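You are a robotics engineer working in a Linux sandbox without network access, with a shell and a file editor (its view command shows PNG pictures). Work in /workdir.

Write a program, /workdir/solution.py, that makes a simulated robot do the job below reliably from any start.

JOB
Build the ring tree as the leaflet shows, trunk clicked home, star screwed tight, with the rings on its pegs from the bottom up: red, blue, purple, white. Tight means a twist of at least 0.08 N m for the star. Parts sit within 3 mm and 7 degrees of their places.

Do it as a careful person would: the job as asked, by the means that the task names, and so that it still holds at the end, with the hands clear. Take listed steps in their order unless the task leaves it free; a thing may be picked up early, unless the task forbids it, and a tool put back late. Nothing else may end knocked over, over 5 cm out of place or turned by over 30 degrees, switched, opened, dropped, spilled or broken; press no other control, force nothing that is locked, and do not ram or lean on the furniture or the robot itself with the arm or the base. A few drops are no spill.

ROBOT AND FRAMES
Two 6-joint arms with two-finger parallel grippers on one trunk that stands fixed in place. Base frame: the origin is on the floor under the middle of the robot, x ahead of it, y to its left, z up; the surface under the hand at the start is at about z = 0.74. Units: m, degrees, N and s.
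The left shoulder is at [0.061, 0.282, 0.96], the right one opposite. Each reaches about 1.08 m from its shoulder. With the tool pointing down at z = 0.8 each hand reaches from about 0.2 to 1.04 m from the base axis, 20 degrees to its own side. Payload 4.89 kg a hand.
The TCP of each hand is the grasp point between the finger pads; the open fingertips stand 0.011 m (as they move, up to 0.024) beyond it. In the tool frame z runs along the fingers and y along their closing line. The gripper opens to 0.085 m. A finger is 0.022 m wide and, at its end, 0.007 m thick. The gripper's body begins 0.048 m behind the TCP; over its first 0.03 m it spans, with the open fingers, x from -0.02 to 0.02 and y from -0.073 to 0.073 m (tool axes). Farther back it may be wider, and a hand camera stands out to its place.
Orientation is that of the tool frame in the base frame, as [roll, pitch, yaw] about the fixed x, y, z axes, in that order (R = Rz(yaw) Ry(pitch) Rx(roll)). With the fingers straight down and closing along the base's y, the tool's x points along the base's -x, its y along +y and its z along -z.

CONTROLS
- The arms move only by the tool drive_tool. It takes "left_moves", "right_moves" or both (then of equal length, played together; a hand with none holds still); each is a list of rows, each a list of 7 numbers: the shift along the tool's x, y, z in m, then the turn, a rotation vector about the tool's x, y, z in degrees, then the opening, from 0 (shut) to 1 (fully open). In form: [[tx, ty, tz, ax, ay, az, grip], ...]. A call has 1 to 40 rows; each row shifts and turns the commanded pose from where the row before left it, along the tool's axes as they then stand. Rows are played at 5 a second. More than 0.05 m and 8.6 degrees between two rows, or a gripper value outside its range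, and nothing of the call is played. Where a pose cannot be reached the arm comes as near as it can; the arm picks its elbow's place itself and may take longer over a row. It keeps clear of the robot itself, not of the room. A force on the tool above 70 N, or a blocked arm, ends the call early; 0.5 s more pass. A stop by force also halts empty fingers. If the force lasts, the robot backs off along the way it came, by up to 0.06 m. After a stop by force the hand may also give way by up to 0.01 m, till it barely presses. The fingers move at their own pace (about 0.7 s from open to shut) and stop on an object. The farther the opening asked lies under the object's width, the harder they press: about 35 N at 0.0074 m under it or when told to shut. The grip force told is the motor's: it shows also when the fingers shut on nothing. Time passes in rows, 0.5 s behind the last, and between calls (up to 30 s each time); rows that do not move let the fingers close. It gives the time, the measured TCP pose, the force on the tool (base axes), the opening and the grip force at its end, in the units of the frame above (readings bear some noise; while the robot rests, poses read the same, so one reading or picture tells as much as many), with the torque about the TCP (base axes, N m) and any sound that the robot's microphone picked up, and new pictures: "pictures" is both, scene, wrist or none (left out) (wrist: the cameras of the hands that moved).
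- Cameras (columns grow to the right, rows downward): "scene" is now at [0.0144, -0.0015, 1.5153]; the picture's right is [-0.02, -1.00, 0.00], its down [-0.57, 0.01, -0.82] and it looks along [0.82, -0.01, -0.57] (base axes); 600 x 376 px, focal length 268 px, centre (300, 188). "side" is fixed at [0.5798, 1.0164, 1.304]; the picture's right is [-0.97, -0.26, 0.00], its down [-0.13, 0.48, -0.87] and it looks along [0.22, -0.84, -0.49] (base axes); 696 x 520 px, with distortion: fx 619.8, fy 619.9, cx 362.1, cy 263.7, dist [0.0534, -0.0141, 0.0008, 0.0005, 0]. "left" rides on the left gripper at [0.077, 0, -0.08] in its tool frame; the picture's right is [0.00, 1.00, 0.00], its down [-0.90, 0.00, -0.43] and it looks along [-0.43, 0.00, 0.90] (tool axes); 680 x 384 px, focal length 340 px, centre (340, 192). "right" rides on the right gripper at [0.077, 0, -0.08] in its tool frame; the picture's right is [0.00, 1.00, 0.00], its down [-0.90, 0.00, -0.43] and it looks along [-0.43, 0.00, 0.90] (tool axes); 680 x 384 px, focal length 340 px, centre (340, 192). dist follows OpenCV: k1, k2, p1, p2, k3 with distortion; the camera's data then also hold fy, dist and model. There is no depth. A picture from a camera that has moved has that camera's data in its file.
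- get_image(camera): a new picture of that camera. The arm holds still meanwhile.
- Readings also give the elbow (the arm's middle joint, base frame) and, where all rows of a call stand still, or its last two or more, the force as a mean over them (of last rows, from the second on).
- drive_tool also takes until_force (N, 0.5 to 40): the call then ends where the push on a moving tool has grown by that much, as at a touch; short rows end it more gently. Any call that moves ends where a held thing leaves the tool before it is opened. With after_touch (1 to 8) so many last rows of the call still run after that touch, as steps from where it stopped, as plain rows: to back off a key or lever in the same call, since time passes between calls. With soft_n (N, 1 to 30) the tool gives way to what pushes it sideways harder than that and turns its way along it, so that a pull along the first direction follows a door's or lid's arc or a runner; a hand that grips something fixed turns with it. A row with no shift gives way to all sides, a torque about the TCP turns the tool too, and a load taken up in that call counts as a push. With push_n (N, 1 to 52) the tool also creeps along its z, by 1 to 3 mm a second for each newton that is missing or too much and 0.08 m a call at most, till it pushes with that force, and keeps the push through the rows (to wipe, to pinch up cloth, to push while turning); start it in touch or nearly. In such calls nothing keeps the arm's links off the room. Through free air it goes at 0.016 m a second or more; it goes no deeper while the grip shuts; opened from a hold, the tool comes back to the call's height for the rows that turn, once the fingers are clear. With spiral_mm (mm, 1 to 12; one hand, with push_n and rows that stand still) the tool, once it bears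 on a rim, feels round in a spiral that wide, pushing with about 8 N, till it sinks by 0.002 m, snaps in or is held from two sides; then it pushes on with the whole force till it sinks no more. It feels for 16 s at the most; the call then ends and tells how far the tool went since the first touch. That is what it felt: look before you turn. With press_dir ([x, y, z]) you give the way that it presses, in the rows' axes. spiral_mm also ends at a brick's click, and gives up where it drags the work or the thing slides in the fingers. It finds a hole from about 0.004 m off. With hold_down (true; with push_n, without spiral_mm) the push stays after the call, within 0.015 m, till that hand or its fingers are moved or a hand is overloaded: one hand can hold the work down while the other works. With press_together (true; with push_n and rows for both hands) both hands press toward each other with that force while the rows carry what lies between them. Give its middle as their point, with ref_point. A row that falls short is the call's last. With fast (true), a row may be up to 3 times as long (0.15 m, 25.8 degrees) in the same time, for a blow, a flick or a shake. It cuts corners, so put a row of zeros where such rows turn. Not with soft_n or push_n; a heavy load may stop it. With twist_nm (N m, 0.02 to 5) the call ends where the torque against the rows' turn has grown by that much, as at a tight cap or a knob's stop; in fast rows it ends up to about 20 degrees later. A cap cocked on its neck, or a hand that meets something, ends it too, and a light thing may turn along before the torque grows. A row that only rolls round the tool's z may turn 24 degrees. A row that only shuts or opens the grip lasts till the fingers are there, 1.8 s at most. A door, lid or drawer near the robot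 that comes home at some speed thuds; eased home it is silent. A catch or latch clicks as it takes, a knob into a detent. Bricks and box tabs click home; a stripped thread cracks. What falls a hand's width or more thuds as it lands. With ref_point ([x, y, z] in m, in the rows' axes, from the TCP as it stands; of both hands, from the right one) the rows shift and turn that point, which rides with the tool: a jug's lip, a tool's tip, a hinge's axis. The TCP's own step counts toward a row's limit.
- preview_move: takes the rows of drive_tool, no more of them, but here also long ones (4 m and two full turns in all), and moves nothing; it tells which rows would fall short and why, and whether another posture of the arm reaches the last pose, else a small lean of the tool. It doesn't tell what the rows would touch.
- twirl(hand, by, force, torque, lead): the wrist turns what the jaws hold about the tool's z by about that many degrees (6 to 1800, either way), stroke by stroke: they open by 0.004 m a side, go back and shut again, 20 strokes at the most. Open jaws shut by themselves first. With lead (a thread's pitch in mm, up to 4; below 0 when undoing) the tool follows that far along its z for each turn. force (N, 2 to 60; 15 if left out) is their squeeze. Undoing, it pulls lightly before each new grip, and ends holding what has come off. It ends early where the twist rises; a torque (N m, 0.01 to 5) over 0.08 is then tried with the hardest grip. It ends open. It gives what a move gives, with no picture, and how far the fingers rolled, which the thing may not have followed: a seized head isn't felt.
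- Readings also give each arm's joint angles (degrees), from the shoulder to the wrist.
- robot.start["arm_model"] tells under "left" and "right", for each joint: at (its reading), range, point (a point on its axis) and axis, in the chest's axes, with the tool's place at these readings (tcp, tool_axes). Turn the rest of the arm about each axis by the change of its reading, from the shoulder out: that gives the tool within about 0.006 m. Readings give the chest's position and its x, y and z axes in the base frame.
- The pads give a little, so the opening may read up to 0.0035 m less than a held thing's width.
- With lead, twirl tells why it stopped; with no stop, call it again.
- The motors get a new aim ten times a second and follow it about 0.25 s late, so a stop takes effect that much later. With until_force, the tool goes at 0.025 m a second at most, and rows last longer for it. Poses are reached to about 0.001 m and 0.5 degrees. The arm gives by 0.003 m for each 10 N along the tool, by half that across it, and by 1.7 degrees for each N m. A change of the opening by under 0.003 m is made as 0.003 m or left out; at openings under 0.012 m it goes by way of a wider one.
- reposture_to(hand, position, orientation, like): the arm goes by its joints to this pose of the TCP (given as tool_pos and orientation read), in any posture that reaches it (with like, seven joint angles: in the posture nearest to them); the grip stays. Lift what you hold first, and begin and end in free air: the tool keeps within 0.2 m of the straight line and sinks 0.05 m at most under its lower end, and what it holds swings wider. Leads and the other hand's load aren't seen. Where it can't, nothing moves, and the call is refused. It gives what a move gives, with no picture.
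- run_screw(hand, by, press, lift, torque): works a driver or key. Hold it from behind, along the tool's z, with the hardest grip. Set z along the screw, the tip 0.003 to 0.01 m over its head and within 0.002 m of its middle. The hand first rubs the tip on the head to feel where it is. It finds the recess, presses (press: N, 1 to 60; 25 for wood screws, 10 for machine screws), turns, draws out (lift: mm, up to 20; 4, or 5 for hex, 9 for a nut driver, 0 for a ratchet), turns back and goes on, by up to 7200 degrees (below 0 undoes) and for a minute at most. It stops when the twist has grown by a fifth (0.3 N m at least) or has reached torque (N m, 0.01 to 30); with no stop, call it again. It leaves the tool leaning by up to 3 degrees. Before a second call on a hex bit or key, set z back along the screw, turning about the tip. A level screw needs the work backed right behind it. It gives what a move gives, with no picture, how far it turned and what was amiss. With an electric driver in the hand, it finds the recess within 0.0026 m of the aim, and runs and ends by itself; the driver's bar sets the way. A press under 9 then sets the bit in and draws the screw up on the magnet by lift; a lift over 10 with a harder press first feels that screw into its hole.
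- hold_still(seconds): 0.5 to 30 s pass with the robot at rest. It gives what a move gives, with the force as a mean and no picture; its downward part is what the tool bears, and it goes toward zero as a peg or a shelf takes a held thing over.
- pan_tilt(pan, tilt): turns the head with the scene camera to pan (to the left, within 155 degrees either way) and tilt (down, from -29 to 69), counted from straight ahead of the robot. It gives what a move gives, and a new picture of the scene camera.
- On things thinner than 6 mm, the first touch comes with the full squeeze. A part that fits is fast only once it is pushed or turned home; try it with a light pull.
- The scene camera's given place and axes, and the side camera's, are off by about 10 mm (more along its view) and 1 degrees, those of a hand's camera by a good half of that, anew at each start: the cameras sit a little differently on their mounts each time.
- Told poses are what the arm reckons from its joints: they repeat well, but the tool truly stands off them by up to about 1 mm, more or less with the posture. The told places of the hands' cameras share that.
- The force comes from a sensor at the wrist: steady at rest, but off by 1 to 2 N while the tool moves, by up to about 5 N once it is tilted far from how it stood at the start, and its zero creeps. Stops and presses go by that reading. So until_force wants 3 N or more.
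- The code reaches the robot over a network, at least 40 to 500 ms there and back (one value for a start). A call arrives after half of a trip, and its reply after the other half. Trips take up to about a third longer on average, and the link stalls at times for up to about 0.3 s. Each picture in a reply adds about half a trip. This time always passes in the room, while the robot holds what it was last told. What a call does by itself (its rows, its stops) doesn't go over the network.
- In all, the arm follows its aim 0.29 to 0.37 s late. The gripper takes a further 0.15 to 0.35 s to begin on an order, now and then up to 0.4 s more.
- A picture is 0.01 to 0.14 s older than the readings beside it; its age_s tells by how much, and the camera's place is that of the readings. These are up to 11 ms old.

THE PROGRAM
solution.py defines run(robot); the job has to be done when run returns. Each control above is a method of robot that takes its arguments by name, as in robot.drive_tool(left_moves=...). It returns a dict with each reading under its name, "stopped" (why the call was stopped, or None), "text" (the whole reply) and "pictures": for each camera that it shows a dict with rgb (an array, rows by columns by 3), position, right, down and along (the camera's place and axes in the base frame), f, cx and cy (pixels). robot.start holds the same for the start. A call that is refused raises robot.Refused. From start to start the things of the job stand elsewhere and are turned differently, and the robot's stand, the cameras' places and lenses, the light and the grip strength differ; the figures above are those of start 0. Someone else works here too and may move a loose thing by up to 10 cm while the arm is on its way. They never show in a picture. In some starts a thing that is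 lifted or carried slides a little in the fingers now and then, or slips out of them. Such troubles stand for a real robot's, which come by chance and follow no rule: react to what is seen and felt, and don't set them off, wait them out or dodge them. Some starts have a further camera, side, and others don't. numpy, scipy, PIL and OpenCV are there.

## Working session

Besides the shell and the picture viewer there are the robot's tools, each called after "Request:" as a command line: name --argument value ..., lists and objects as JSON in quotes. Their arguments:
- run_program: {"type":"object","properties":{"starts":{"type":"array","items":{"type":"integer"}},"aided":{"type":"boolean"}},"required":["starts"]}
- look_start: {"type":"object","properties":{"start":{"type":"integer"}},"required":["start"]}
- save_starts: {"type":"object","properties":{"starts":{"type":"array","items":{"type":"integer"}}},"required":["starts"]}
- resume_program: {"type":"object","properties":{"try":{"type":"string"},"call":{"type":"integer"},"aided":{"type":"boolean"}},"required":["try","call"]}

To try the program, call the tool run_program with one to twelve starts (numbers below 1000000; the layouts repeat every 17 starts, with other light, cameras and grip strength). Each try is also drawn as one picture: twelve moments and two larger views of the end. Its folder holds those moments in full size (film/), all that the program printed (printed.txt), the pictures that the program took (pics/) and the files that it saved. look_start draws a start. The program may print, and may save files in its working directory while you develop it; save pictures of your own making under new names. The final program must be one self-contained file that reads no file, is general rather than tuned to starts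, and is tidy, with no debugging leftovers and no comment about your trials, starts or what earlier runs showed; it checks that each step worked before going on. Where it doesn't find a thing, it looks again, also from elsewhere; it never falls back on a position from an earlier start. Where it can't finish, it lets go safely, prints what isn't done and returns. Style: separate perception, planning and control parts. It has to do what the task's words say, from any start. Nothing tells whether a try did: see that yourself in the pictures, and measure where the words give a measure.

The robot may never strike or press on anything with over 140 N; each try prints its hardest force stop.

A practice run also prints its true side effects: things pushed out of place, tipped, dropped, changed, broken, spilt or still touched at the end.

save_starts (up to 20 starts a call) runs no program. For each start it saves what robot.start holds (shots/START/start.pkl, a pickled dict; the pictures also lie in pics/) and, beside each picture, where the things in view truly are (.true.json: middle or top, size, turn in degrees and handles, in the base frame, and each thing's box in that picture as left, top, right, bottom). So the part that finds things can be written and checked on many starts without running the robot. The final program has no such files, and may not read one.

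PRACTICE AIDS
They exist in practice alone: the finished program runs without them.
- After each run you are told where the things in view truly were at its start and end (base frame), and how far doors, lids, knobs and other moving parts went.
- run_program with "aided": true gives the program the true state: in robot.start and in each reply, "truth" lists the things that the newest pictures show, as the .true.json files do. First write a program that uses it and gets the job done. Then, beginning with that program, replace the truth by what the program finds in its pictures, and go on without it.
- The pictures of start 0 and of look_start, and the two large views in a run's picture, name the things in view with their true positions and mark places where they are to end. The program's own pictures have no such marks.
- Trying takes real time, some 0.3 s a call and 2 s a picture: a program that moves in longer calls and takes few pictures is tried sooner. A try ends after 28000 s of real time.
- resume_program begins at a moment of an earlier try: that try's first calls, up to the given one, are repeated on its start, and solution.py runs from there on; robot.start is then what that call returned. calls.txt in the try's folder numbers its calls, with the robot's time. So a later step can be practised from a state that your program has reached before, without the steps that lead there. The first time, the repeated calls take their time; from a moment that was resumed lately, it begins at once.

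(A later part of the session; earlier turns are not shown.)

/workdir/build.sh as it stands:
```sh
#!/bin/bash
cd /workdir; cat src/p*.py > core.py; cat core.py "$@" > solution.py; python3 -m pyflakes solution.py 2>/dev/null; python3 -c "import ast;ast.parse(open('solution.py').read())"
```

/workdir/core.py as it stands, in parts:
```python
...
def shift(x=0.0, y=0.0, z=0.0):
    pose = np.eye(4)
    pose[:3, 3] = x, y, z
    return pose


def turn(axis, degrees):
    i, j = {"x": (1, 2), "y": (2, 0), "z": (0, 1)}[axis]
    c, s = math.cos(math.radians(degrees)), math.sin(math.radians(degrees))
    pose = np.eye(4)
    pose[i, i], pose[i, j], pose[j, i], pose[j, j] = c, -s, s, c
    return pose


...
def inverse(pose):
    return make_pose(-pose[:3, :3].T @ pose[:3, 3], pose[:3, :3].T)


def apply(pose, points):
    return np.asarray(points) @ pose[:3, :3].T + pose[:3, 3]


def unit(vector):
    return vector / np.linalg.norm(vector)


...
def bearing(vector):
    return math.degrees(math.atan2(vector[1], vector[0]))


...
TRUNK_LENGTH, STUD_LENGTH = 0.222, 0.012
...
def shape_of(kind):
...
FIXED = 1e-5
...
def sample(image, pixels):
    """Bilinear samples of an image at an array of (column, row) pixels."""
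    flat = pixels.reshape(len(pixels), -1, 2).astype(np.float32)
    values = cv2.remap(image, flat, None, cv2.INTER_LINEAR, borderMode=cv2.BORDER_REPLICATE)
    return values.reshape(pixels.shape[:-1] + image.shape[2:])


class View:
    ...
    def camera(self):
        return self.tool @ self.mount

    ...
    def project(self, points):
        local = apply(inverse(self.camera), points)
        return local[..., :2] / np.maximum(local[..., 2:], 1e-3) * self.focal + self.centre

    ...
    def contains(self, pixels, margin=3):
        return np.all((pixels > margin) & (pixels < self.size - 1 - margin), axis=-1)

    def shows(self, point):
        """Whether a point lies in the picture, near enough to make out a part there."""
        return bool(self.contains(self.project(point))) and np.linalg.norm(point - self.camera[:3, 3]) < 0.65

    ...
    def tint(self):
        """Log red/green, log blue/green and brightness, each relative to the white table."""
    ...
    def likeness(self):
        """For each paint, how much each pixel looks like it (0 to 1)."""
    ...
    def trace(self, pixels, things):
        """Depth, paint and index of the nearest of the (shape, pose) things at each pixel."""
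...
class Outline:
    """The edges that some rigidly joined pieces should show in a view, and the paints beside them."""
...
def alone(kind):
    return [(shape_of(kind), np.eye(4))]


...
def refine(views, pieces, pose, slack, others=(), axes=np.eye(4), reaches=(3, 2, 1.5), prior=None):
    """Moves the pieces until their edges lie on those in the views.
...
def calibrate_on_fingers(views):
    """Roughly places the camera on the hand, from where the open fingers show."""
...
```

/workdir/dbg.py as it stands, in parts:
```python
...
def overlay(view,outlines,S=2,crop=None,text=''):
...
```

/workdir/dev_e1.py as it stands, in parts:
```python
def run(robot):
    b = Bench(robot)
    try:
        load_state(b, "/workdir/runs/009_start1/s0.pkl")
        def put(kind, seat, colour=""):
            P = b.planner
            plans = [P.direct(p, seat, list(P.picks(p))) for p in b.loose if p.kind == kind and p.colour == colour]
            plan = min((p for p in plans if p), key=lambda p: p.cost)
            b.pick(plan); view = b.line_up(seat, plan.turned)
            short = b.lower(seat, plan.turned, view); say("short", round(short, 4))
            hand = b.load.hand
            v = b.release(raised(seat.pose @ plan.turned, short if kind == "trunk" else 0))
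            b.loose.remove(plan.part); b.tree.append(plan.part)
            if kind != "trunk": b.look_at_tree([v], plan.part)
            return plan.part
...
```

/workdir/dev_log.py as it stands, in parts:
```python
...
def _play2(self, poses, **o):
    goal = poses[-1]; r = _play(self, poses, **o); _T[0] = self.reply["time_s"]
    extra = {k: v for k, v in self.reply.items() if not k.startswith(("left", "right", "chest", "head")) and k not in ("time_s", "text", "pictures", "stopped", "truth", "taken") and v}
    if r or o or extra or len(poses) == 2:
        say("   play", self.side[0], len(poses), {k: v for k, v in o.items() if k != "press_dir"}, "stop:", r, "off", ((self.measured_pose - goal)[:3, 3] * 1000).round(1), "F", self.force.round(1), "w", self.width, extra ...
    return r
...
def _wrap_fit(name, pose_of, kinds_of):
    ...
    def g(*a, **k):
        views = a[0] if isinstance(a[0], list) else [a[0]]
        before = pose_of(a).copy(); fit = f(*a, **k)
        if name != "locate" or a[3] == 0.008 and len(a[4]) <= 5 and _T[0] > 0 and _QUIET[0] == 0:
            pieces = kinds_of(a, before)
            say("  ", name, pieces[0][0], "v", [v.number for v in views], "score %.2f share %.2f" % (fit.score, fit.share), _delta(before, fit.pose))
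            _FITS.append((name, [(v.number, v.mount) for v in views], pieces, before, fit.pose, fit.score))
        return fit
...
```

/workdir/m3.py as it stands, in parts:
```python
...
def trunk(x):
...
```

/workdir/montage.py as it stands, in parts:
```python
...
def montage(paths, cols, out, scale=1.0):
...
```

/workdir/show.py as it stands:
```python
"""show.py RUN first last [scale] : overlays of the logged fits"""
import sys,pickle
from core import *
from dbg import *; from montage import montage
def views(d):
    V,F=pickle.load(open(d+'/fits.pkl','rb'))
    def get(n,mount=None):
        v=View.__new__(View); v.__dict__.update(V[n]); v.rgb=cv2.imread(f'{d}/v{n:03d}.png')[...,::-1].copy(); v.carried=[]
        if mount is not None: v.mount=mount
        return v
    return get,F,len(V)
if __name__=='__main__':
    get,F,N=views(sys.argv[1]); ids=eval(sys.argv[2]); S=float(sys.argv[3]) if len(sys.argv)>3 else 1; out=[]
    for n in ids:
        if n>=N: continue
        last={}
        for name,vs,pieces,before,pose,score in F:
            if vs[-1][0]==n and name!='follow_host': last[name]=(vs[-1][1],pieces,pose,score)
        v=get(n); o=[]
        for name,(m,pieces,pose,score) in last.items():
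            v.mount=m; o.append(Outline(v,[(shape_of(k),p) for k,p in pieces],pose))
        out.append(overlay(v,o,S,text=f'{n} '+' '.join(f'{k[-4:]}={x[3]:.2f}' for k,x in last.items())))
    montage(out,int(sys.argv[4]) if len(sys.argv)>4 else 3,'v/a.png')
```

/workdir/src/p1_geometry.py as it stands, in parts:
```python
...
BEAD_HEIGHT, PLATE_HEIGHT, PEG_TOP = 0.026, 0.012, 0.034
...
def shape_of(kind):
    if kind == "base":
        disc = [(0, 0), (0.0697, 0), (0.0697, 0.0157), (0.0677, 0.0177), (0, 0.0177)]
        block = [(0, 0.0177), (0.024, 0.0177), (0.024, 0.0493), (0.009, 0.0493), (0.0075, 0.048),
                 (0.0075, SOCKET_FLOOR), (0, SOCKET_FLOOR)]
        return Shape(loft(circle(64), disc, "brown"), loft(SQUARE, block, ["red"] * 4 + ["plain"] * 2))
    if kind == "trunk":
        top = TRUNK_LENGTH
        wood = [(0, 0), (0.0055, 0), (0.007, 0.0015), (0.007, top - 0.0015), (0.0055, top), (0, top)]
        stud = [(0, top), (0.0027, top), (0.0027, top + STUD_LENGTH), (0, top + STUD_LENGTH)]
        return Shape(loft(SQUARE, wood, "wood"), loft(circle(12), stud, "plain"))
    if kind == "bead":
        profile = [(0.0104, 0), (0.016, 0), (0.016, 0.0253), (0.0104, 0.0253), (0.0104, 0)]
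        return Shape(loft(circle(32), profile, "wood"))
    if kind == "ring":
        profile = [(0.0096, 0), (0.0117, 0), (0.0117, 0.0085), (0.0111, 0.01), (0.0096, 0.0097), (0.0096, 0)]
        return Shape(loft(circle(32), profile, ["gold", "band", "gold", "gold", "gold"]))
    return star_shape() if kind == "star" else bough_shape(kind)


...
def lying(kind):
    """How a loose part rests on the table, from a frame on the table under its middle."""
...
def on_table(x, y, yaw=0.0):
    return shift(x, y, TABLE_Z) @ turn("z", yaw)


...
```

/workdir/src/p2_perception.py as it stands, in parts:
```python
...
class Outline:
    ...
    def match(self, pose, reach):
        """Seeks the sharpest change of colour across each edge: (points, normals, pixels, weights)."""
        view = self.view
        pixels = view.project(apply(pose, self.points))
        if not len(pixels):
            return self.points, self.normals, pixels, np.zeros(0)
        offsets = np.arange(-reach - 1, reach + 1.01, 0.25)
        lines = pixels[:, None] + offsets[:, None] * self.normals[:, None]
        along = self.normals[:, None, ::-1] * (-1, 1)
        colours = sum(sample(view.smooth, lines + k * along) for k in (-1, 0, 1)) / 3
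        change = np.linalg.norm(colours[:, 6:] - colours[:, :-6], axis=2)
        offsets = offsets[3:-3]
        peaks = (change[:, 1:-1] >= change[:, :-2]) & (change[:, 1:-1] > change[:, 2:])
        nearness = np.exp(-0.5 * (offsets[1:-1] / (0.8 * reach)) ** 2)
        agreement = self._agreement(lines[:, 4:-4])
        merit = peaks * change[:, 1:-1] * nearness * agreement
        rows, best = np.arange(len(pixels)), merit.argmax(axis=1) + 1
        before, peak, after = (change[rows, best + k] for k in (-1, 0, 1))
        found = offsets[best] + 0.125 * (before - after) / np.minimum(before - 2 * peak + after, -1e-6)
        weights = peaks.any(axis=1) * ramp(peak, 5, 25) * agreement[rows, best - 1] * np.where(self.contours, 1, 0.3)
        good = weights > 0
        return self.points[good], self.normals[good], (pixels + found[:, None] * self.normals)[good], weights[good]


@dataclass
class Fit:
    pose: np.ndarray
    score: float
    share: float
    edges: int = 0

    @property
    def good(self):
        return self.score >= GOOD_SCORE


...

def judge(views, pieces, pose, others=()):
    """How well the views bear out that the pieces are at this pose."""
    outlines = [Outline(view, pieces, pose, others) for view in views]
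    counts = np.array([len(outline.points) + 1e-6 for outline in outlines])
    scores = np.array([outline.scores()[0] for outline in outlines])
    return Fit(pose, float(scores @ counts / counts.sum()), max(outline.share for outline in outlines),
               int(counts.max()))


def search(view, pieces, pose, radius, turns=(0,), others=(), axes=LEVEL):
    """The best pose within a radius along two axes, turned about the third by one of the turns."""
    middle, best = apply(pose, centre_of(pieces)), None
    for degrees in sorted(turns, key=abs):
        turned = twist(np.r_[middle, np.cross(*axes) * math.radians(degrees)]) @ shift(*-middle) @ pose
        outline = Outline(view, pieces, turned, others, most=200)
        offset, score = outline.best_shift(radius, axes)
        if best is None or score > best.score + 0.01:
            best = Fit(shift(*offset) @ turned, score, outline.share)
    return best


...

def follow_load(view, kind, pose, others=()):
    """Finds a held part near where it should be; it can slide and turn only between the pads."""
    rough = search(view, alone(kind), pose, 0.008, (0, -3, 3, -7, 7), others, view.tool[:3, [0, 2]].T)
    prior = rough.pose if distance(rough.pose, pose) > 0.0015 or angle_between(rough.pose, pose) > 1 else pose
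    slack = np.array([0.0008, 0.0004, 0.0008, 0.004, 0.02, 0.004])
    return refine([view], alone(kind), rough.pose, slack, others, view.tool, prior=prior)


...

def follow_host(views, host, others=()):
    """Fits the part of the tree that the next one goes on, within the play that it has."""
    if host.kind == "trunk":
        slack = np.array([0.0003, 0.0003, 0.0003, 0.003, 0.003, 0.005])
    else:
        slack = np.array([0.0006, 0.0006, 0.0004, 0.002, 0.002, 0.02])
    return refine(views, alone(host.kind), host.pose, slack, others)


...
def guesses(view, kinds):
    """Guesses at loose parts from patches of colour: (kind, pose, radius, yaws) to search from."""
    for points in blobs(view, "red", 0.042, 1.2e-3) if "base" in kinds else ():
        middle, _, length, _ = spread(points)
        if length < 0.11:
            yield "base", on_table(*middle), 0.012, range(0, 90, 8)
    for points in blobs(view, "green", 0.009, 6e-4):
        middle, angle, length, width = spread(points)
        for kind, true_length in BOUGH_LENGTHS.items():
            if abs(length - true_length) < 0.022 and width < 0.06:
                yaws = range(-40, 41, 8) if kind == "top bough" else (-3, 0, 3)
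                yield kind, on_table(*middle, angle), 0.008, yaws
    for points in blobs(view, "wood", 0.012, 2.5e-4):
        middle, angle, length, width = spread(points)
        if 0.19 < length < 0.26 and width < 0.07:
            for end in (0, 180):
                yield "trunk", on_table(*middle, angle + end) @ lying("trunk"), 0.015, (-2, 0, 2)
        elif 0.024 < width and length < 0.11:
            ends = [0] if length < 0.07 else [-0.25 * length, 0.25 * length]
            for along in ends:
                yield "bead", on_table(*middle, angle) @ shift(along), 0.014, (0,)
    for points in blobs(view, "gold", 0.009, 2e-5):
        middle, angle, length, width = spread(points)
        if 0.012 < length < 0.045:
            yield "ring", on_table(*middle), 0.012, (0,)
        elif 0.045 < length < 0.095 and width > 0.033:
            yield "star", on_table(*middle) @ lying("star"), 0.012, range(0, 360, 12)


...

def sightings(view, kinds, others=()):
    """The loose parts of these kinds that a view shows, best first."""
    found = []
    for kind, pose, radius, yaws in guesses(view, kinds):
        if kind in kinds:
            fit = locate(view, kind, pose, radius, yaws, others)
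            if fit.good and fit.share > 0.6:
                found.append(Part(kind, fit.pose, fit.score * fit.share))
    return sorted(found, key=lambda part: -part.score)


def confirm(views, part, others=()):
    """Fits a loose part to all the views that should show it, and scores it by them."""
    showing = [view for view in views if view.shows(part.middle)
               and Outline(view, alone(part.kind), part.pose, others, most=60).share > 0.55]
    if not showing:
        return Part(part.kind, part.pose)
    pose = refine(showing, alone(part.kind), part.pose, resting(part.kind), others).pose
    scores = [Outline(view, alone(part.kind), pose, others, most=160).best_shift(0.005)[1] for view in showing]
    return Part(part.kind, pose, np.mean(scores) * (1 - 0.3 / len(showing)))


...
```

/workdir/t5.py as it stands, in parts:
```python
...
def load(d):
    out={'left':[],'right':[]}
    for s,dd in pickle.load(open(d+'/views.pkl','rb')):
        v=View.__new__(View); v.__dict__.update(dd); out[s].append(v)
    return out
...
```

View /workdir/v/a.png

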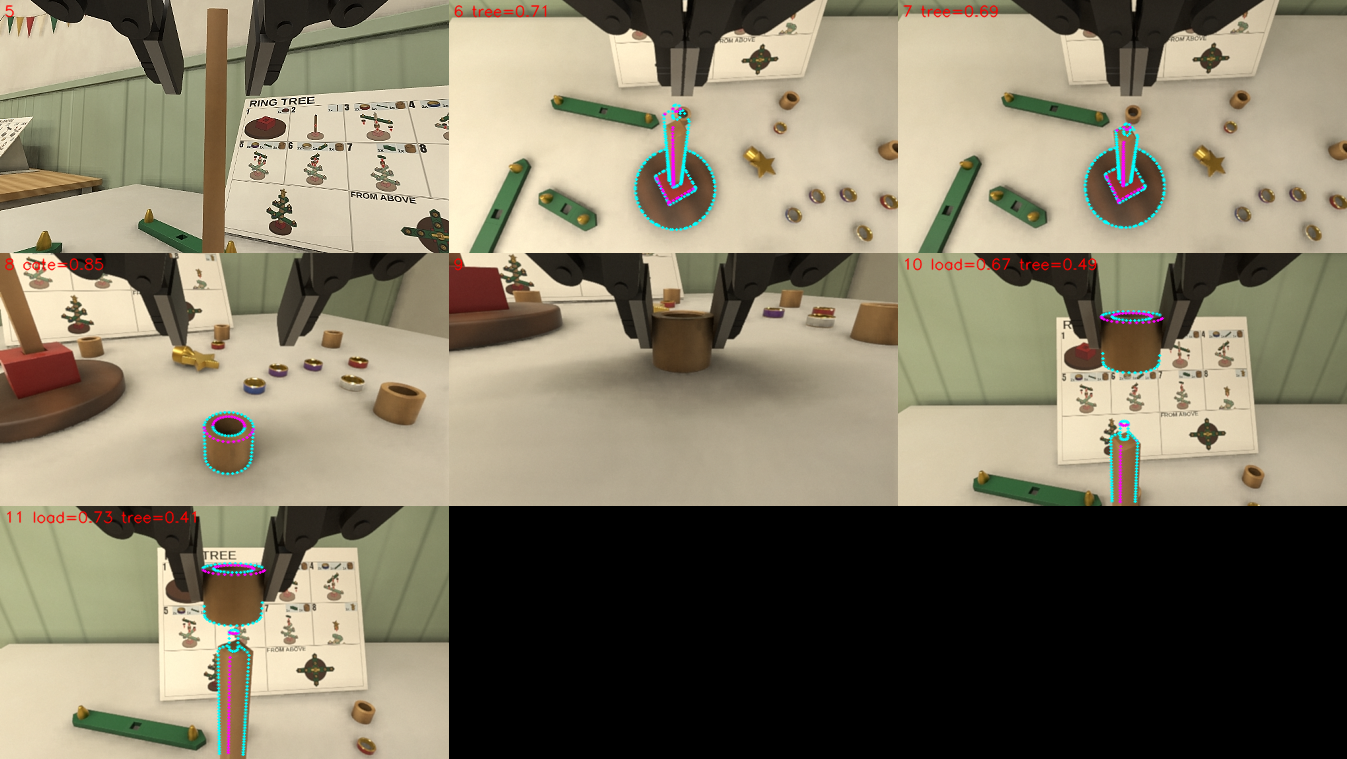

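```bash
cd /workdir; grep -o "{'[a-z ]*'.*" runs/011_start1/log.txt | grep -iv "until_force\|push_n" | head; grep -i "click\|sound\|thud" runs/011_start1/log.txt runs/011_start1/calls.txt runs/011_start1/printed.txt runs/010_start1/log.txt| head; cat runs/011_start1/printed.txt | head; cat > t10.py <<'E'
from show import *
np.set_printoptions(precision=4, suppress=True, linewidth=200)
def D(a,b): return "d=%s r=%s" % (((b[:3, 3] - a[:3, 3]) * 1000).round(1), Rotation.from_matrix(b[:3, :3] @ a[:3, :3].T).as_rotvec(degrees=True).round(1))
get,F,N=views('runs/011_start1')
f={(x[0],x[1][-1][0]):x for x in F}
_,vs,pieces,before,pose,_=f['follow_tree',10]; m=vs[0][1]
P=[(shape_of(k),p) for k,p in pieces]
V={n:get(n,m) for n in (6,7,8,9,10,11)}
bead=f['follow_load',10][3]; inh=inverse(V[10].tool)@bead
for n in (9,10,11): V[n].carried=[]
out=[]
for ns in ([7],[10],[11],[10,11]):
  for s in (0.001,0.005):
    fit=refine([V[n] for n in ns],P,before,np.array([s,s,s/2,FIXED,FIXED,0.01])); print(ns,s,round(fit.score,2),D(before,fit.pose))
fit=refine([V[10],V[11]],P,before,np.array([.001,.001,.0005,FIXED,FIXED,0.01]))
for n in (9,10,11):
  for s in (0.0008,0.005):
    b=refine([V[n]],alone('bead'),V[n].tool@inh,np.array([s,s,s,0.004,0.02,0.004]),axes=V[n].tool); print('bead',n,s,round(b.score,2),D(V[n].tool@inh,b.pose))
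  o=overlay(V[n],[Outline(V[n],P,fit.pose),Outline(V[n],alone('bead'),b.pose)],3)
  out.append(np.array(o)[60:1000,800:1260] if not hasattr(o,'crop') else o.crop((800,60,1260,1000)))
montage(out,3,'v/a.png')
E
python3 t10.py; cat dbg.py
```

```text
[7] 0.001 0.71 d=[ 0.   0.  -0.2] r=[-0. -0.  0.]
[7] 0.005 0.71 d=[ 0.1 -0.  -1.1] r=[-0. -0.  0.]
[10] 0.001 0.53 d=[-1.8  1.3 -0.1] r=[-0.  -0.   0.2]
[10] 0.005 0.53 d=[-2.9  1.3  2.4] r=[-0.  -0.   0.1]
[11] 0.001 0.64 d=[-1.8  1.   0.1] r=[-0.  -0.   0.2]
[11] 0.005 0.62 d=[-3.1  1.1  1.1] r=[-0.  0.  0.]
[10, 11] 0.001 0.59 d=[-2.4  1.2  0.4] r=[-0.  -0.   0.3]
[10, 11] 0.005 0.57 d=[-3.6  1.3  1.6] r=[-0.   0.  -0.1]
bead 9 0.0008 0.47 d=[-0.5  0.2  0.1] r=[ 0.2  0.6 -0. ]
bead 9 0.005 0.46 d=[-1.1  0.2  0.3] r=[ 0.2  0.7 -0. ]
bead 10 0.0008 0.57 d=[-0.1  0.2 -0.1] r=[ 0.1  1.2 -0. ]
bead 10 0.005 0.56 d=[ 0.   0.2 -0.1] r=[ 0.1  1.2 -0. ]
bead 11 0.0008 0.6 d=[0.1 0.1 0.1] r=[-0.   0.3 -0. ]
bead 11 0.005 0.61 d=[0.2 0.1 0.1] r=[-0.   0.2 -0. ]
import cv2,numpy as np
def overlay(view,outlines,S=2,crop=None,text=''):
    im=view.rgb[...,::-1]; x0=y0=0
    pts=[o.pixels for o in outlines if len(o.pixels)]
    if crop and pts:
        u=np.concatenate(pts); x0,y0=np.maximum(u.min(0)-crop,0).astype(int); x1,y1=(u.max(0)+crop).astype(int); im=im[y0:y1,x0:x1]
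    im=cv2.resize(im,None,fx=S,fy=S,interpolation=cv2.INTER_CUBIC)
    for o in outlines:
        for p,c in zip(o.pixels,o.contours): cv2.circle(im,tuple(np.round(((p-[x0,y0]+.5)*S-.5)*16).astype(int)),14,(255,255,0) if c else (255,0,255),-1,cv2.LINE_AA,4)
    im=im[::-1,::-1].copy(); cv2.putText(im,text,(4,16),0,.5,(0,0,255),1,cv2.LINE_AA); return im
```

View /workdir/v/a.png

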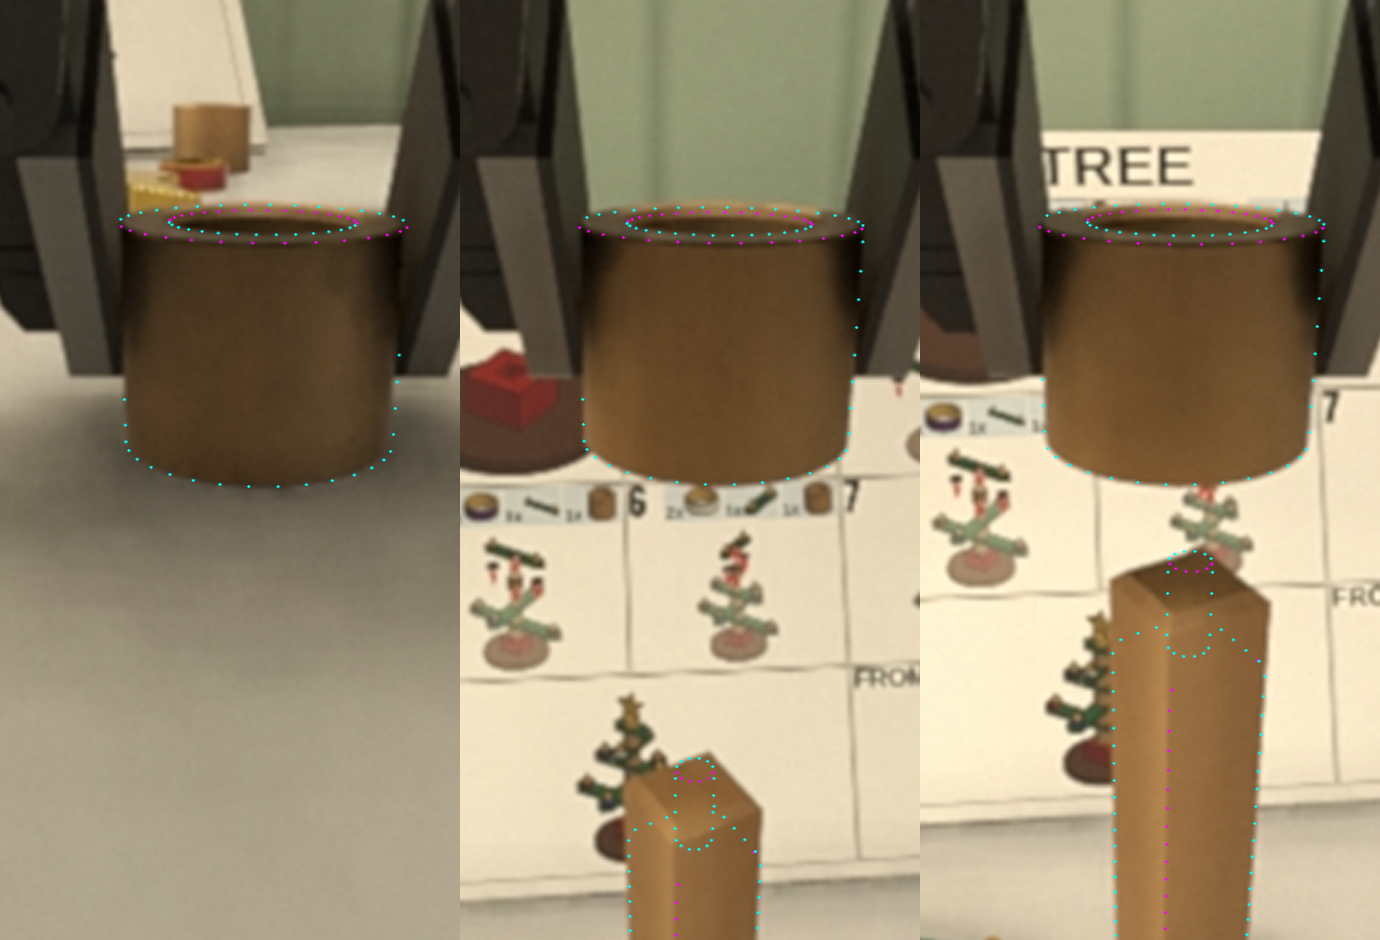

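```bash
cd /workdir; cat t5.py; cat dev_survey.py; ls runs/005_start0 runs/006_start7 v | head -70
```

```text
import pickle,time,sys,glob,json
from core import *
from dbg import *; from montage import montage
np.set_printoptions(precision=4,suppress=True,linewidth=160)
def load(d):
    out={'left':[],'right':[]}
    for s,dd in pickle.load(open(d+'/views.pkl','rb')):
        v=View.__new__(View); v.__dict__.update(dd); out[s].append(v)
    return out
def truth(k):
    T={}
    for f in glob.glob(f'shots/{k}/pics/*.true.json'):
        j=json.load(open(f)); j=j['things'] if isinstance(j,dict) else j
        for t in j:
            c=[v for kk,v in t.items() if kk.startswith('middle') or kk in ('position','pos','centre','center')]
            if c: T[(t['name'],tuple(np.round(c[0],3)))]=np.array(c[0])
    return T
WANT={'base':1,'trunk':1,'bead':5,'ring':8,'star':1,**{k:1 for k in BOUGH_LENGTHS}}
if __name__=='__main__':
  for d in sys.argv[1:]:
    k=int(d.split('start')[1])%17; V=load(d); t=time.time(); note=''
    for s,vs in V.items():
        calibrate_on_fingers(vs)
        seen=[(v,f[0].pose) for v in vs for f in [sightings(v,['base'])] if f]
        if seen:
            m,fit=calibrate_on_base(*map(list,zip(*seen)))
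            for v in vs: v.mount=m
        note+=f' {s}:{len(seen)}'
    views=V['left']+V['right']; t1=time.time()-t
    parts=find_parts(views,WANT); rings=[p for p in parts if p.kind=='ring']; name_colours(rings,RING_COLOURS*2)
    miss={k2:n-sum(p.kind==k2 for p in parts) for k2,n in WANT.items()}
    errs=[]
    for (n,_),m in truth(k).items():
        p=min(parts,key=lambda p:np.linalg.norm(p.middle[:2]-m[:2])); e=np.linalg.norm(p.middle[:2]-m[:2]); errs.append(e)
        if e>.006 or p.name not in n: print('  BAD',n,m,p.name,p.middle,p.colour_votes)
    print(d,note,'t %.1f %.1f'%(t1,time.time()-t),'missing',{a:b for a,b in miss.items() if b},'maxerr %.4f'%max(errs),'low',[(p.kind,round(float(p.score),2)) for p in sorted(parts,key=lambda p:p.score)[:3]],'margin',sorted(round(r.colour_votes[RING_COLOURS.index(r.colour)]/(r.colour_votes.sum()+1),2).item() for r in rings)[:3])
    pickle.dump([(p.kind,p.pose,p.colour) for p in parts],open(f'v/layout{k}.pkl','wb'))
    montage([overlay(v,[Outline(v,alone(p.kind),p.pose) for p in parts],1.4) for v in views],2,f'v/s{k}.png')


def run(robot):
    import pickle
    hands = {side: Hand(robot, side) for side in SIDES}
    log = []
    for side, lanes in (("left", (0.5, 0.24)), ("right", (0.02, -0.22))):
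        hand = hands[side]
        space = Space(side, [], 0.98, hands[other_side(side)].joints, TABLE_Z + 0.1)
        for x, y, slant in ((0.64, lanes[0], 30), (0.88, lanes[0], 42), (0.88, lanes[1], 42), (0.64, lanes[1], 30)):
            tools = viewpoints(space, hand.mount, (x, y, TABLE_Z), 0.37, [slant], [0])
            if not tools:
                print("no viewpoint", side, x, y); continue
            path = space.route(hand.joints, joints_for(side, tools[0]), hand.opening)
            stop = hand.travel(path)
            view = hand.look()
            log.append((side, view.__dict__))
        hand.travel(space.route(hand.joints, joints_for(side, shift(0.42, 0.38 * SIDES[side], 1.08) @ aim(0, 0)), hand.opening))
    pickle.dump(log, open("views.pkl", "wb"))
runs/005_start0:
calls.txt
film
film.png
pics
printed.txt
solution.py
views.pkl

runs/006_start7:
calls.txt
film
film.png
pics
printed.txt
solution.py
views.pkl

v:
a.png
b.png
layout0.pkl
layout1.pkl
layout12.pkl
layout14.pkl
layout15.pkl
layout2.pkl
layout3.pkl
layout4.pkl
layout5.pkl
layout7.pkl
layout9.pkl
leaflet0.pkl
leaflet1.pkl
leaflet12.pkl
leaflet14.pkl
leaflet15.pkl
leaflet2.pkl
leaflet3.pkl
leaflet4.pkl
leaflet5.pkl
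leaflet7.pkl
leaflet9.pkl
s0.png
s1.png
s12.png
s14.png
s15.png
s2.png
s3.png
s4.png
s5.png
s7.png
s9.png
```

```bash
cd /workdir; cat > t11.py <<'E'
from t5 import *
def stud_contrast(view, pose):
    along = TRUNK_LENGTH + np.linspace(0.004, 0.01, 5)
    axis = apply(pose, np.c_[0*along,0*along,along])
    side = 0.007*unit(np.cross(pose[:3,2], axis[2]-view.camera[:3,3]))
    px = view.project(axis + np.array([0,1,-1])[:,None,None]*side)
    if not view.contains(px).all() or not view.shows(axis[2]): return 0
    if (view.trace(px.reshape(-1,2), view.riders)[2]>=0).any(): return 0
    l = sample(np.ascontiguousarray(view.tint[...,2]), px).mean(axis=1)
    w = sample(view.likeness['wood'],px[0]).mean()
    return (min(l[1],l[2])-l[0])*(1-w)
rows=[]
for d in sorted(glob.glob('runs/00[56]_start*')):
    k=int(d.split('start')[1])%17; V=load(d)
    for s,vs in V.items(): calibrate_on_fingers(vs)
    views=V['left']+V['right']
    pose=[p for kk,p,c in pickle.load(open(f'v/layout{k}.pkl','rb')) if kk=='trunk'][0]
    flip=pose@shift(z=TRUNK_LENGTH)@turn('x',180)
    row=[]
    for P in (pose,flip):
        c=[round(float(stud_contrast(v,P)),2) for v in views]; print(k,[x for x in c if x],end=' | ')
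        tip=apply(P,(0,0,TRUNK_LENGTH+0.004))
        v=min((v for v in views if v.contains(v.project(tip),20)),key=lambda v:np.linalg.norm(v.camera[:3,3]-tip)); u=v.project(tip).astype(int)
        rows.append(cv2.resize(v.rgb[u[1]-20:u[1]+20,u[0]-20:u[0]+20,::-1],None,fx=3,fy=3,interpolation=cv2.INTER_CUBIC))
    print(apply(pose,(0,0,0.111))[:2].round(2), round(bearing(pose[:3,2])))
montage(rows,8,'v/a.png')
E
python3 t11.py
```

```text
0 [0.11, 0.04, -0.02] | 0 [0.08, 0.1] | [ 0.66 -0.11] 100
1 [0.06, 0.01, 0.06] | 1 [0.16, 0.15] | [ 0.57 -0.06] 84
2 [0.08, 0.01, 0.01] | 2 [0.07, 0.33] | [ 0.57 -0.1 ] 90
3 [0.09, 0.02] | 3 [0.1, 0.38] | [ 0.54 -0.11] 85
4 [0.12, -0.02, -0.05] | 4 [0.19, 0.25] | [ 0.55 -0.13] 90
5 [-0.04, 0.43] | 5 [0.07, 0.01, -0.02] | [ 0.56 -0.11] -86
12 [0.09, 0.01, -0.02] | 12 [-0.04, 0.1] | [ 0.61 -0.15] 90
14 [0.48] | 14 [0.07, 0.02] | [ 0.63 -0.26] -102
15 [0.04, 0.02, -0.02] | 15 [0.02, 0.47] | [ 0.6  -0.08] 103
7 [-0.19, -0.34, -0.24, -0.31, -0.18] | 7 [0.01, -0.02, -0.03, 0.02, -0.12] | [ 0.71 -0.04] -85
9 [0.04, 0.03, -0.02] | 9 [0.2, 0.37] | [ 0.62 -0.14] 87
```

View /workdir/v/a.png

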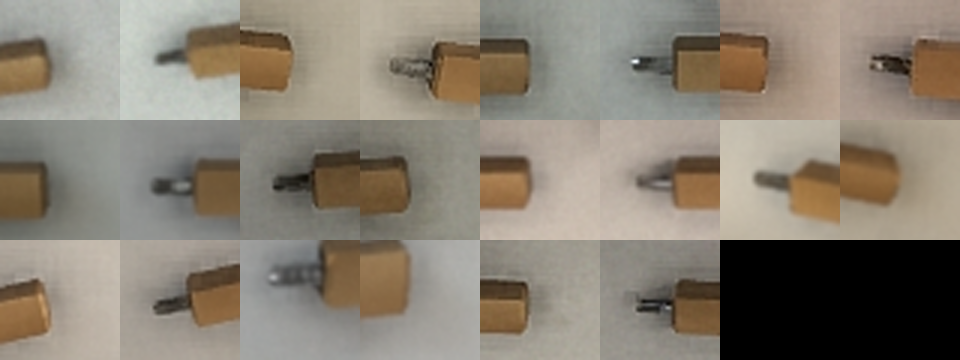

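```bash
cd /workdir; python3 - <<'E'
p='src/p2_perception.py'; s=open(p).read()
s=s.replace('''        return self.points[good], self.normals[good], (pixels + found[:, None] * self.normals)[good], weights[good]
''','''        return self.points[good], self.normals[good], (pixels + found[:, None] * self.normals)[good], weights[good]

    def snugness(self):
        """The share of the edges that lie right on a change of colour."""
        points, _, pixels, weights = self.match(self.pose, 2)
        misses = np.linalg.norm(self.view.project(apply(self.pose, points)) - pixels, axis=1)
        return weights @ np.exp(-0.5 * (misses / 0.8) ** 2) / max(10, np.where(self.contours, 1, 0.3).sum())
''')
s=s.replace("    edges: int = 0\n","    edges: int = 0\n    snug: float = 0.0\n")
a=s.index("def judge("); b=s.index("def search(")
s=s[:a]+'''def judge(views, pieces, pose, others=()):
    """How well the views bear out that the pieces are at this pose."""
    outlines = [Outline(view, pieces, pose, others) for view in views]
    counts = [len(outline.points) + 1e-6 for outline in outlines]
    score, snug = np.average([(outline.scores()[0], outline.snugness()) for outline in outlines], 0, counts)
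    return Fit(pose, score, max(outline.share for outline in outlines), int(max(counts)), snug)


'''+s[b:]
a=s.index("def follow_load("); b=s.index("def follow_host(")
s=s[:a]+'''def likelier(expected, *rivals):
    """The expected fit, unless a rival is clearly better."""
    rival = max(rivals, key=lambda fit: fit.snug)
    return rival if rival.snug > expected.snug + 0.15 and rival.good else expected


def follow_load(view, kind, pose, others=()):
    """Finds a held part near where it should be; it can slide and turn only between the pads."""
    pieces, slack = alone(kind), np.array([0.001, 0.0003, 0.001, 0.003, 0.03, 0.003])
    rough = search(view, pieces, pose, 0.012, (0, -4, 4, -9, 9, -15, 15), others, view.tool[:3, [0, 2]].T)
    return likelier(judge([view], pieces, pose, others),
                    *[refine([view], pieces, start, slack, others, view.tool) for start in (pose, rough.pose)])


def follow_tree(views, tree, others=()):
    """Finds the tree near where it last stood; gives the pose of its base."""
    base = tree[0].pose
    pieces = [(part.shape, inverse(base) @ part.pose) for part in tree]
    slack = np.array([0.0005, 0.0005, 0.0003, FIXED, FIXED, 0.005])
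    rough = search(views[0], pieces, base, 0.012, (0, -3, 3), others)
    return likelier(refine(views, pieces, base, slack, others), refine(views, pieces, rough.pose, 4 * slack, others))


'''+s[b:]
s=s.replace('''def sightings(view, kinds, others=()):''','''def stud_marks(views, trunk):
    """How sharply something stands out from the table where the trunk's stud should be."""
    axis = apply(trunk, [(0, 0, TRUNK_LENGTH + along) for along in np.linspace(0.005, 0.01, 4)])
    marks = []
    for view in views:
        across = unit(np.cross(trunk[:3, 2], axis[0] - view.camera[:3, 3]))
        pixels = view.project(axis[:, None] + np.linspace(-0.006, 0.006, 7)[:, None] * across)
        hiding = [(shape_of("bead"), trunk @ shift(z=TRUNK_LENGTH - BEAD_HEIGHT)), *view.riders]
        if view.shows(axis[0]) and view.contains(pixels).all() and view.trace(pixels.reshape(-1, 2), hiding)[2].max() < 0:
            marks.append(np.abs(np.diff(sample(view.tint, pixels)[..., 2], axis=1)).max(axis=1).mean())
    return np.mean(marks) if marks else 0.08


def stud_foremost(views, trunk):
    """A lying trunk's pose, turned end for end if the stud shows at the other end."""
    return max((trunk, trunk @ shift(z=TRUNK_LENGTH) @ turn("x", 180)), key=lambda pose: stud_marks(views, pose))


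def sightings(view, kinds, others=()):''')
s=s.replace('''            for end in (0, 180):
                yield "trunk", on_table(*middle, angle + end) @ lying("trunk"), 0.015, (-2, 0, 2)
''','''            yield "trunk", on_table(*middle, angle) @ lying("trunk"), 0.015, (-2, 0, 2)
''')
s=s.replace('''    scores = [Outline(view, alone(part.kind), pose, others, most=160)''','''    if part.kind == "trunk":
        pose = stud_foremost(views, pose)
    scores = [Outline(view, alone(part.kind), pose, others, most=160)''')
open(p,'w').write(s)
p='src/p1_geometry.py'; s=open(p).read()
s=s.replace("(0.016, 0.0253), (0.0104, 0.0253)","(0.016, 0.0252), (0.0104, BEAD_HEIGHT)")
open(p,'w').write(s)
E
./build.sh; cat > t11.py <<'E'
from t5 import *
for d in sorted(glob.glob('runs/00[56]_start*')):
    k=int(d.split('start')[1])%17; V=load(d)
    for s,vs in V.items(): calibrate_on_fingers(vs)
    views=V['left']+V['right']
    L=pickle.load(open(f'v/layout{k}.pkl','rb'))
    pose=[p for kk,p,c in L if kk=='trunk'][0]
    flip=pose@shift(z=TRUNK_LENGTH)@turn('x',180)
    print(k,[[round(float(x),2) for v in views for x in [stud_marks([v],P)] if x!=0.08] for P in (pose,flip)], round(bearing(stud_foremost(views,pose)[:3,2])))
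    pickle.dump([(kk,stud_foremost(views,p) if kk=='trunk' else p,c) for kk,p,c in L],open(f'v/layout{k}.pkl','wb'))
E
python3 t11.py
cat > t10.py <<'E'
from show import *
np.set_printoptions(precision=4, suppress=True, linewidth=200)
def D(a,b): return "d=%s r=%s" % (((b[:3, 3] - a[:3, 3]) * 1000).round(1), Rotation.from_matrix(b[:3, :3] @ a[:3, :3].T).as_rotvec(degrees=True).round(1))
get,F,N=views('runs/011_start1')
f={(x[0],x[1][-1][0]):x for x in F}
_,vs,pieces,before,pose,_=f['follow_tree',10]; m=vs[0][1]
P=[(shape_of(k),p if k=='base' else shift(z=.252)@turn('x',180)) for k,p in pieces]
V={n:get(n,m) for n in (6,7,8,9,10,11)}
bead=f['follow_load',10][3]; inh=inverse(V[10].tool)@bead
for ns in ([7],[10],[11],[10,11]):
  for s in (0.0005,0.001,0.005):
    fit=refine([V[n] for n in ns],P,before,np.array([s,s,s/2,FIXED,FIXED,0.01])); print(ns,s,round(fit.score,2),round(fit.snug,2),D(before,fit.pose), 'kept %.2f'%judge([V[n] for n in ns],P,before).snug)
for n in (9,10,11):
  p=V[n].tool@inh; j=judge([V[n]],alone('bead'),p)
  b=refine([V[n]],alone('bead'),p,np.array([.001,.0003,.001,0.003,0.03,0.003]),axes=V[n].tool); print('bead',n,round(j.snug,2),round(b.snug,2),D(p,b.pose))
  for dx,dz,a in ((1,0,0),(2,0,0),(0,0,3),(4,4,0),(0,1,0),(3,-3,5)):
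    q=V[n].tool@shift(dx/1e3,0,dz/1e3)@turn('y',a)@inh; b=follow_load(V[n],'bead',q); print('   ',dx,dz,a,round(judge([V[n]],alone('bead'),q).snug,2),round(b.snug,2),D(p,b.pose))
E
python3 t10.py
```

```text
0 [[0.03], [0.29]] -80
1 [[0.02], [0.17]] -96
2 [[0.02], [0.22]] -90
3 [[0.02], [0.27]] -95
4 [[0.03], [0.22]] -90
5 [[0.29], [0.02]] -86
12 [[0.02], [0.18]] -90
14 [[0.29], [0.03, 0.02]] -102
15 [[0.01], [0.39]] -77
7 [[0.18, 0.19], [0.01, 0.02]] -85
9 [[0.03], [0.26]] -93
[7] 0.0005 0.7 0.65 d=[ 0.  0. -0.] r=[-0.  0.  0.] kept 0.65
[7] 0.001 0.7 0.65 d=[ 0.   0.  -0.2] r=[-0.  0.  0.] kept 0.65
[7] 0.005 0.7 0.66 d=[ 0.1 -0.  -0.9] r=[-0.  0.  0.] kept 0.65
[10] 0.0005 0.1 0.08 d=[-0.2 -0.3 -0. ] r=[ 0. -0.  0.] kept 0.05
[10] 0.001 0.1 0.09 d=[-0.4 -0.4 -0.1] r=[ 0. -0.  0.] kept 0.05
[10] 0.005 0.1 0.09 d=[-0.6 -0.3 -0.2] r=[ 0. -0. -0.] kept 0.05
[11] 0.0005 0.69 0.56 d=[-0.5  1.3  0. ] r=[-0.  -0.   0.2] kept 0.01
[11] 0.001 0.67 0.62 d=[-1.6  1.5 -0.1] r=[-0.  -0.   0.1] kept 0.01
[11] 0.005 0.65 0.66 d=[-2.7  1.6  2.2] r=[-0.  0. -0.] kept 0.01
[10, 11] 0.0005 0.63 0.52 d=[-1.   1.6 -0.1] r=[-0.  -0.   0.3] kept 0.03
[10, 11] 0.001 0.63 0.58 d=[-2.3  1.7  0.1] r=[-0.  -0.   0.2] kept 0.03
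[10, 11] 0.005 0.6 0.6 d=[-3.6  1.8  1.3] r=[-0.   0.  -0.1] kept 0.03
bead 9 0.46 0.54 d=[ 1.  -0.3 -0.3] r=[-0.3 -0.9 -0. ]
    1 0 0 0.12 0.54 d=[ 0.8 -0.3 -0.2] r=[-0.3 -0.9 -0. ]
    2 0 0 0.25 0.43 d=[ 4.6 -1.5 -1.2] r=[-1.1 -3.2  0. ]
    0 0 3 0.21 0.54 d=[ 0.6 -0.2 -0.2] r=[-0.2 -0.6 -0. ]
    4 4 0 0.05 0.51 d=[ 4.4 -1.5 -3.8] r=[ 3.   8.2 -0. ]
    0 1 0 0.23 0.52 d=[ 1.1 -0.4 -0.3] r=[-0.4 -1.  -0. ]
    3 -3 5 0.15 0.45 d=[ 4.1 -1.4 -1.1] r=[-1.1 -3.   0. ]
bead 10 0.41 0.57 d=[ 0.9  0.1 -0.4] r=[ 0.   0.3 -0. ]
    1 0 0 0.19 0.58 d=[ 1.7 -0.  -0.6] r=[ 0.  -0.2  0. ]
    2 0 0 0.27 0.58 d=[ 1.7 -0.  -0.6] r=[ 0.  -0.2  0. ]
    0 0 3 0.19 0.58 d=[ 1.8 -0.  -0.6] r=[-0.  -0.4  0. ]
    4 4 0 0.07 0.58 d=[ 1.6 -0.  -0.6] r=[ 0.  -0.2  0. ]
    0 1 0 0.25 0.58 d=[ 1.8 -0.  -0.6] r=[ 0.  -0.3  0. ]
    3 -3 5 0.16 0.58 d=[ 1.   0.1 -0.4] r=[ 0.   0.4 -0. ]
bead 11 0.53 0.6 d=[ 1.3  0.  -0.2] r=[-0.1 -1.2  0. ]
    1 0 0 0.14 0.62 d=[ 1.2  0.  -0.2] r=[-0.1 -1.1  0. ]
    2 0 0 0.27 0.49 d=[ 4.3 -0.  -1.1] r=[-0.1 -3.4  0. ]
    0 0 3 0.18 0.62 d=[ 1.9 -0.  -0.4] r=[-0.1 -1.5  0. ]
    4 4 0 0.08 0.62 d=[ 1.9 -0.  -0.4] r=[-0.1 -1.4  0. ]
    0 1 0 0.19 0.62 d=[ 1.5 -0.  -0.3] r=[-0.1 -1.2  0. ]
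    3 -3 5 0.16 0.5 d=[ 4.1 -0.  -1.1] r=[-0.1 -3.3  0. ]
```

```bash
cd /workdir; python3 - <<'E'
p='src/p2_perception.py'; s=open(p).read()
a=s.index("def follow_load("); b=s.index("def follow_host(")
s=s[:a]+'''def follow_load(view, kind, pose, others=()):
    """Finds a held part near where it should be; it can slide and turn only between the pads."""
    pieces, slack = alone(kind), np.array([0.004, 0.0003, 0.004, 0.003, 0.03, 0.003])
    rough = search(view, pieces, pose, 0.012, (0, -4, 4, -9, 9, -15, 15), others, view.tool[:3, [0, 2]].T)
    return likelier(judge([view], pieces, pose, others),
                    *[refine([view], pieces, start, slack, others, view.tool, (6, 4, 3, 2, 1.5))
                      for start in (pose, rough.pose)])


def follow_tree(views, tree, others=()):
    """Finds the tree near where it last stood; gives the pose of its base."""
    base = tree[0].pose
    pieces = [(part.shape, inverse(base) @ part.pose) for part in tree]
    slack = np.array([0.0005, 0.0005, 0.0003, FIXED, FIXED, 0.005])
    near = search(views[-1], pieces, base, 0.003, (0,), others, views[-1].camera[:3, :2].T)
    far = search(views[-1], pieces, base, 0.015, (0, -3, 3), others)
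    return likelier(refine(views, pieces, near.pose, slack, others, prior=base),
                    refine(views, pieces, far.pose, 6 * slack, others))


'''+s[b:]
open(p,'w').write(s)
p='dev_e1.py'; s=open(p).read()
s=s.replace('''s0.pkl")
''','''s0.pkl")
        for p in b.loose:
            if p.kind == "trunk": p.pose = p.pose @ shift(z=TRUNK_LENGTH) @ turn("x", 180)
''')
open(p,'w').write(s)
p='dev_log.py'; s=open(p).read()
s=s.replace('''"score %.2f share %.2f" % (fit.score, fit.share)''','''"sc %.2f sn %.2f n %d" % (fit.score, fit.snug, fit.edges)''')
s=s.replace('''and k not in ("time_s", "text", "pictures", "stopped", "truth", "taken") and v}''','''and k not in ("time_s", "text", "pictures", "stopped", "truth", "taken", "stops so far") and not k.startswith("stopped in") and v}''')
s=s.replace('''"stop:", r, "off"''','''"stop:", r and r.replace("stopped in ", "").replace("the force on the tool changed by as much as was asked", "TOUCH").split(";")[0], "off"''')
open(p,'w').write(s)
E
./build.sh dev_log.py dev_e1.py; python3 t10.py | tail -21
```

```text
bead 9 0.46 0.54 d=[ 1.  -0.3 -0.3] r=[-0.3 -0.9 -0. ]
    1 0 0 0.12 0.53 d=[ 1.1 -0.4 -0.3] r=[-0.4 -1.1  0. ]
    2 0 0 0.25 0.53 d=[ 1.2 -0.4 -0.3] r=[-0.4 -1.1 -0. ]
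    0 0 3 0.21 0.55 d=[ 1.  -0.3 -0.3] r=[-0.3 -0.8 -0. ]
    4 4 0 0.05 0.55 d=[ 2.1 -0.7 -3.4] r=[ 3.   8.4 -0. ]
    0 1 0 0.23 0.53 d=[ 1.2 -0.4 -0.3] r=[-0.4 -1.1 -0. ]
    3 -3 5 0.15 0.52 d=[ 1.4 -0.5 -0.4] r=[-0.5 -1.3  0. ]
bead 10 0.41 0.57 d=[ 0.9  0.1 -0.4] r=[ 0.   0.3 -0. ]
    1 0 0 0.19 0.58 d=[ 1.6 -0.  -0.6] r=[ 0.  -0.2  0. ]
    2 0 0 0.27 0.58 d=[ 1.8 -0.  -0.6] r=[ 0.  -0.3  0. ]
    0 0 3 0.19 0.59 d=[ 1.7 -0.  -0.6] r=[ 0.  -0.2  0. ]
    4 4 0 0.07 0.54 d=[ 0.3  0.2 -0.2] r=[ 0.   1.1 -0. ]
    0 1 0 0.25 0.58 d=[ 1.6 -0.  -0.6] r=[ 0.  -0.2  0. ]
    3 -3 5 0.16 0.54 d=[ 0.   0.2 -0.1] r=[ 0.1  1.5 -0. ]
bead 11 0.53 0.6 d=[ 1.3  0.  -0.2] r=[-0.1 -1.2  0. ]
    1 0 0 0.14 0.62 d=[ 1.8 -0.  -0.4] r=[-0.1 -1.6  0. ]
    2 0 0 0.27 0.62 d=[ 1.8 -0.  -0.4] r=[-0.1 -1.6  0. ]
    0 0 3 0.18 0.62 d=[ 1.7 -0.  -0.3] r=[-0.1 -1.4  0. ]
    4 4 0 0.08 0.57 d=[0.4 0.  0. ] r=[-0.  -0.1 -0. ]
    0 1 0 0.19 0.62 d=[ 1.6 -0.  -0.3] r=[-0.1 -1.3  0. ]
    3 -3 5 0.16 0.62 d=[ 1.8 -0.  -0.4] r=[-0.1 -1.5  0. ]
```

Request:
resume_program --try "009_start1" --call 27

```text
start 1: the program ran to its end; ended at 271 s after 88 calls; force stops 0; side effects: none; picture: runs/012_start1/film.png
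truly, at the start (base frame, m): tree base middle [0.764, 0.247, 0.765], turned 28.0 degrees; wooden bead middle [0.631, -0.054, 0.753], turned 154.0 degrees; longest bough middle [0.919, 0.395, 0.757], turned 77.0 degrees; red ring middle [0.881, 0.032, 0.745], turned -42.0 degrees; red ring middle [0.737, -0.129, 0.745], turned 146.0 degrees; wooden bead middle [0.905, 0.23, 0.753], turned -74.0 degrees; long bough middle [0.719, 0.548, 0.757], turned -9.0 degrees; blue ring middle [0.63, -0.171, 0.745], turned 123.0 degrees; blue ring middle [0.716, 0.044, 0.745], turned 167.0 degrees; wooden bead middle [0.942, 0.004, 0.753], turned 174.0 degrees; medium bough middle [0.553, 0.351, 0.757], turned -101.0 degrees; purple ring middle [0.747, -0.005, 0.745], turned 109.0 degrees; purple ring middle [0.749, -0.061, 0.745], turned -1.0 degrees; wooden bead middle [0.632, 0.106, 0.753], turned 52.0 degrees; short bough middle [0.726, 0.433, 0.757], turned 64.0 degrees; white ring middle [0.563, 0.228, 0.745], turned -35.0 degrees
truly, at the end (base frame, m): tree base middle [0.764, 0.247, 0.765], turned 28.0 degrees; wooden bead middle [0.631, -0.054, 0.753], turned 154.0 degrees; longest bough middle [0.764, 0.247, 0.833], turned -152.0 degrees; red ring middle [0.679, 0.201, 0.833], turned -11.0 degrees; red ring middle [0.852, 0.293, 0.833], turned 177.0 degrees; wooden bead middle [0.905, 0.23, 0.753], turned -74.0 degrees; long bough middle [0.719, 0.548, 0.757], turned -9.0 degrees; blue ring middle [0.63, -0.171, 0.745], turned 123.0 degrees; blue ring middle [0.716, 0.044, 0.745], turned 167.0 degrees; wooden bead middle [0.942, 0.004, 0.753], turned 174.0 degrees; medium bough middle [0.553, 0.351, 0.757], turned -101.0 degrees; purple ring middle [0.747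, -0.005, 0.745], turned 109.0 degrees; purple ring middle [0.749, -0.061, 0.745], turned -1.0 degrees; wooden bead middle [0.764, 0.247, 0.803], turned 101.0 degrees; short bough middle [0.726, 0.433, 0.757], turned 64.0 degrees; white ring middle [0.563, 0.228, 0.745], turned -35.0 degrees
```

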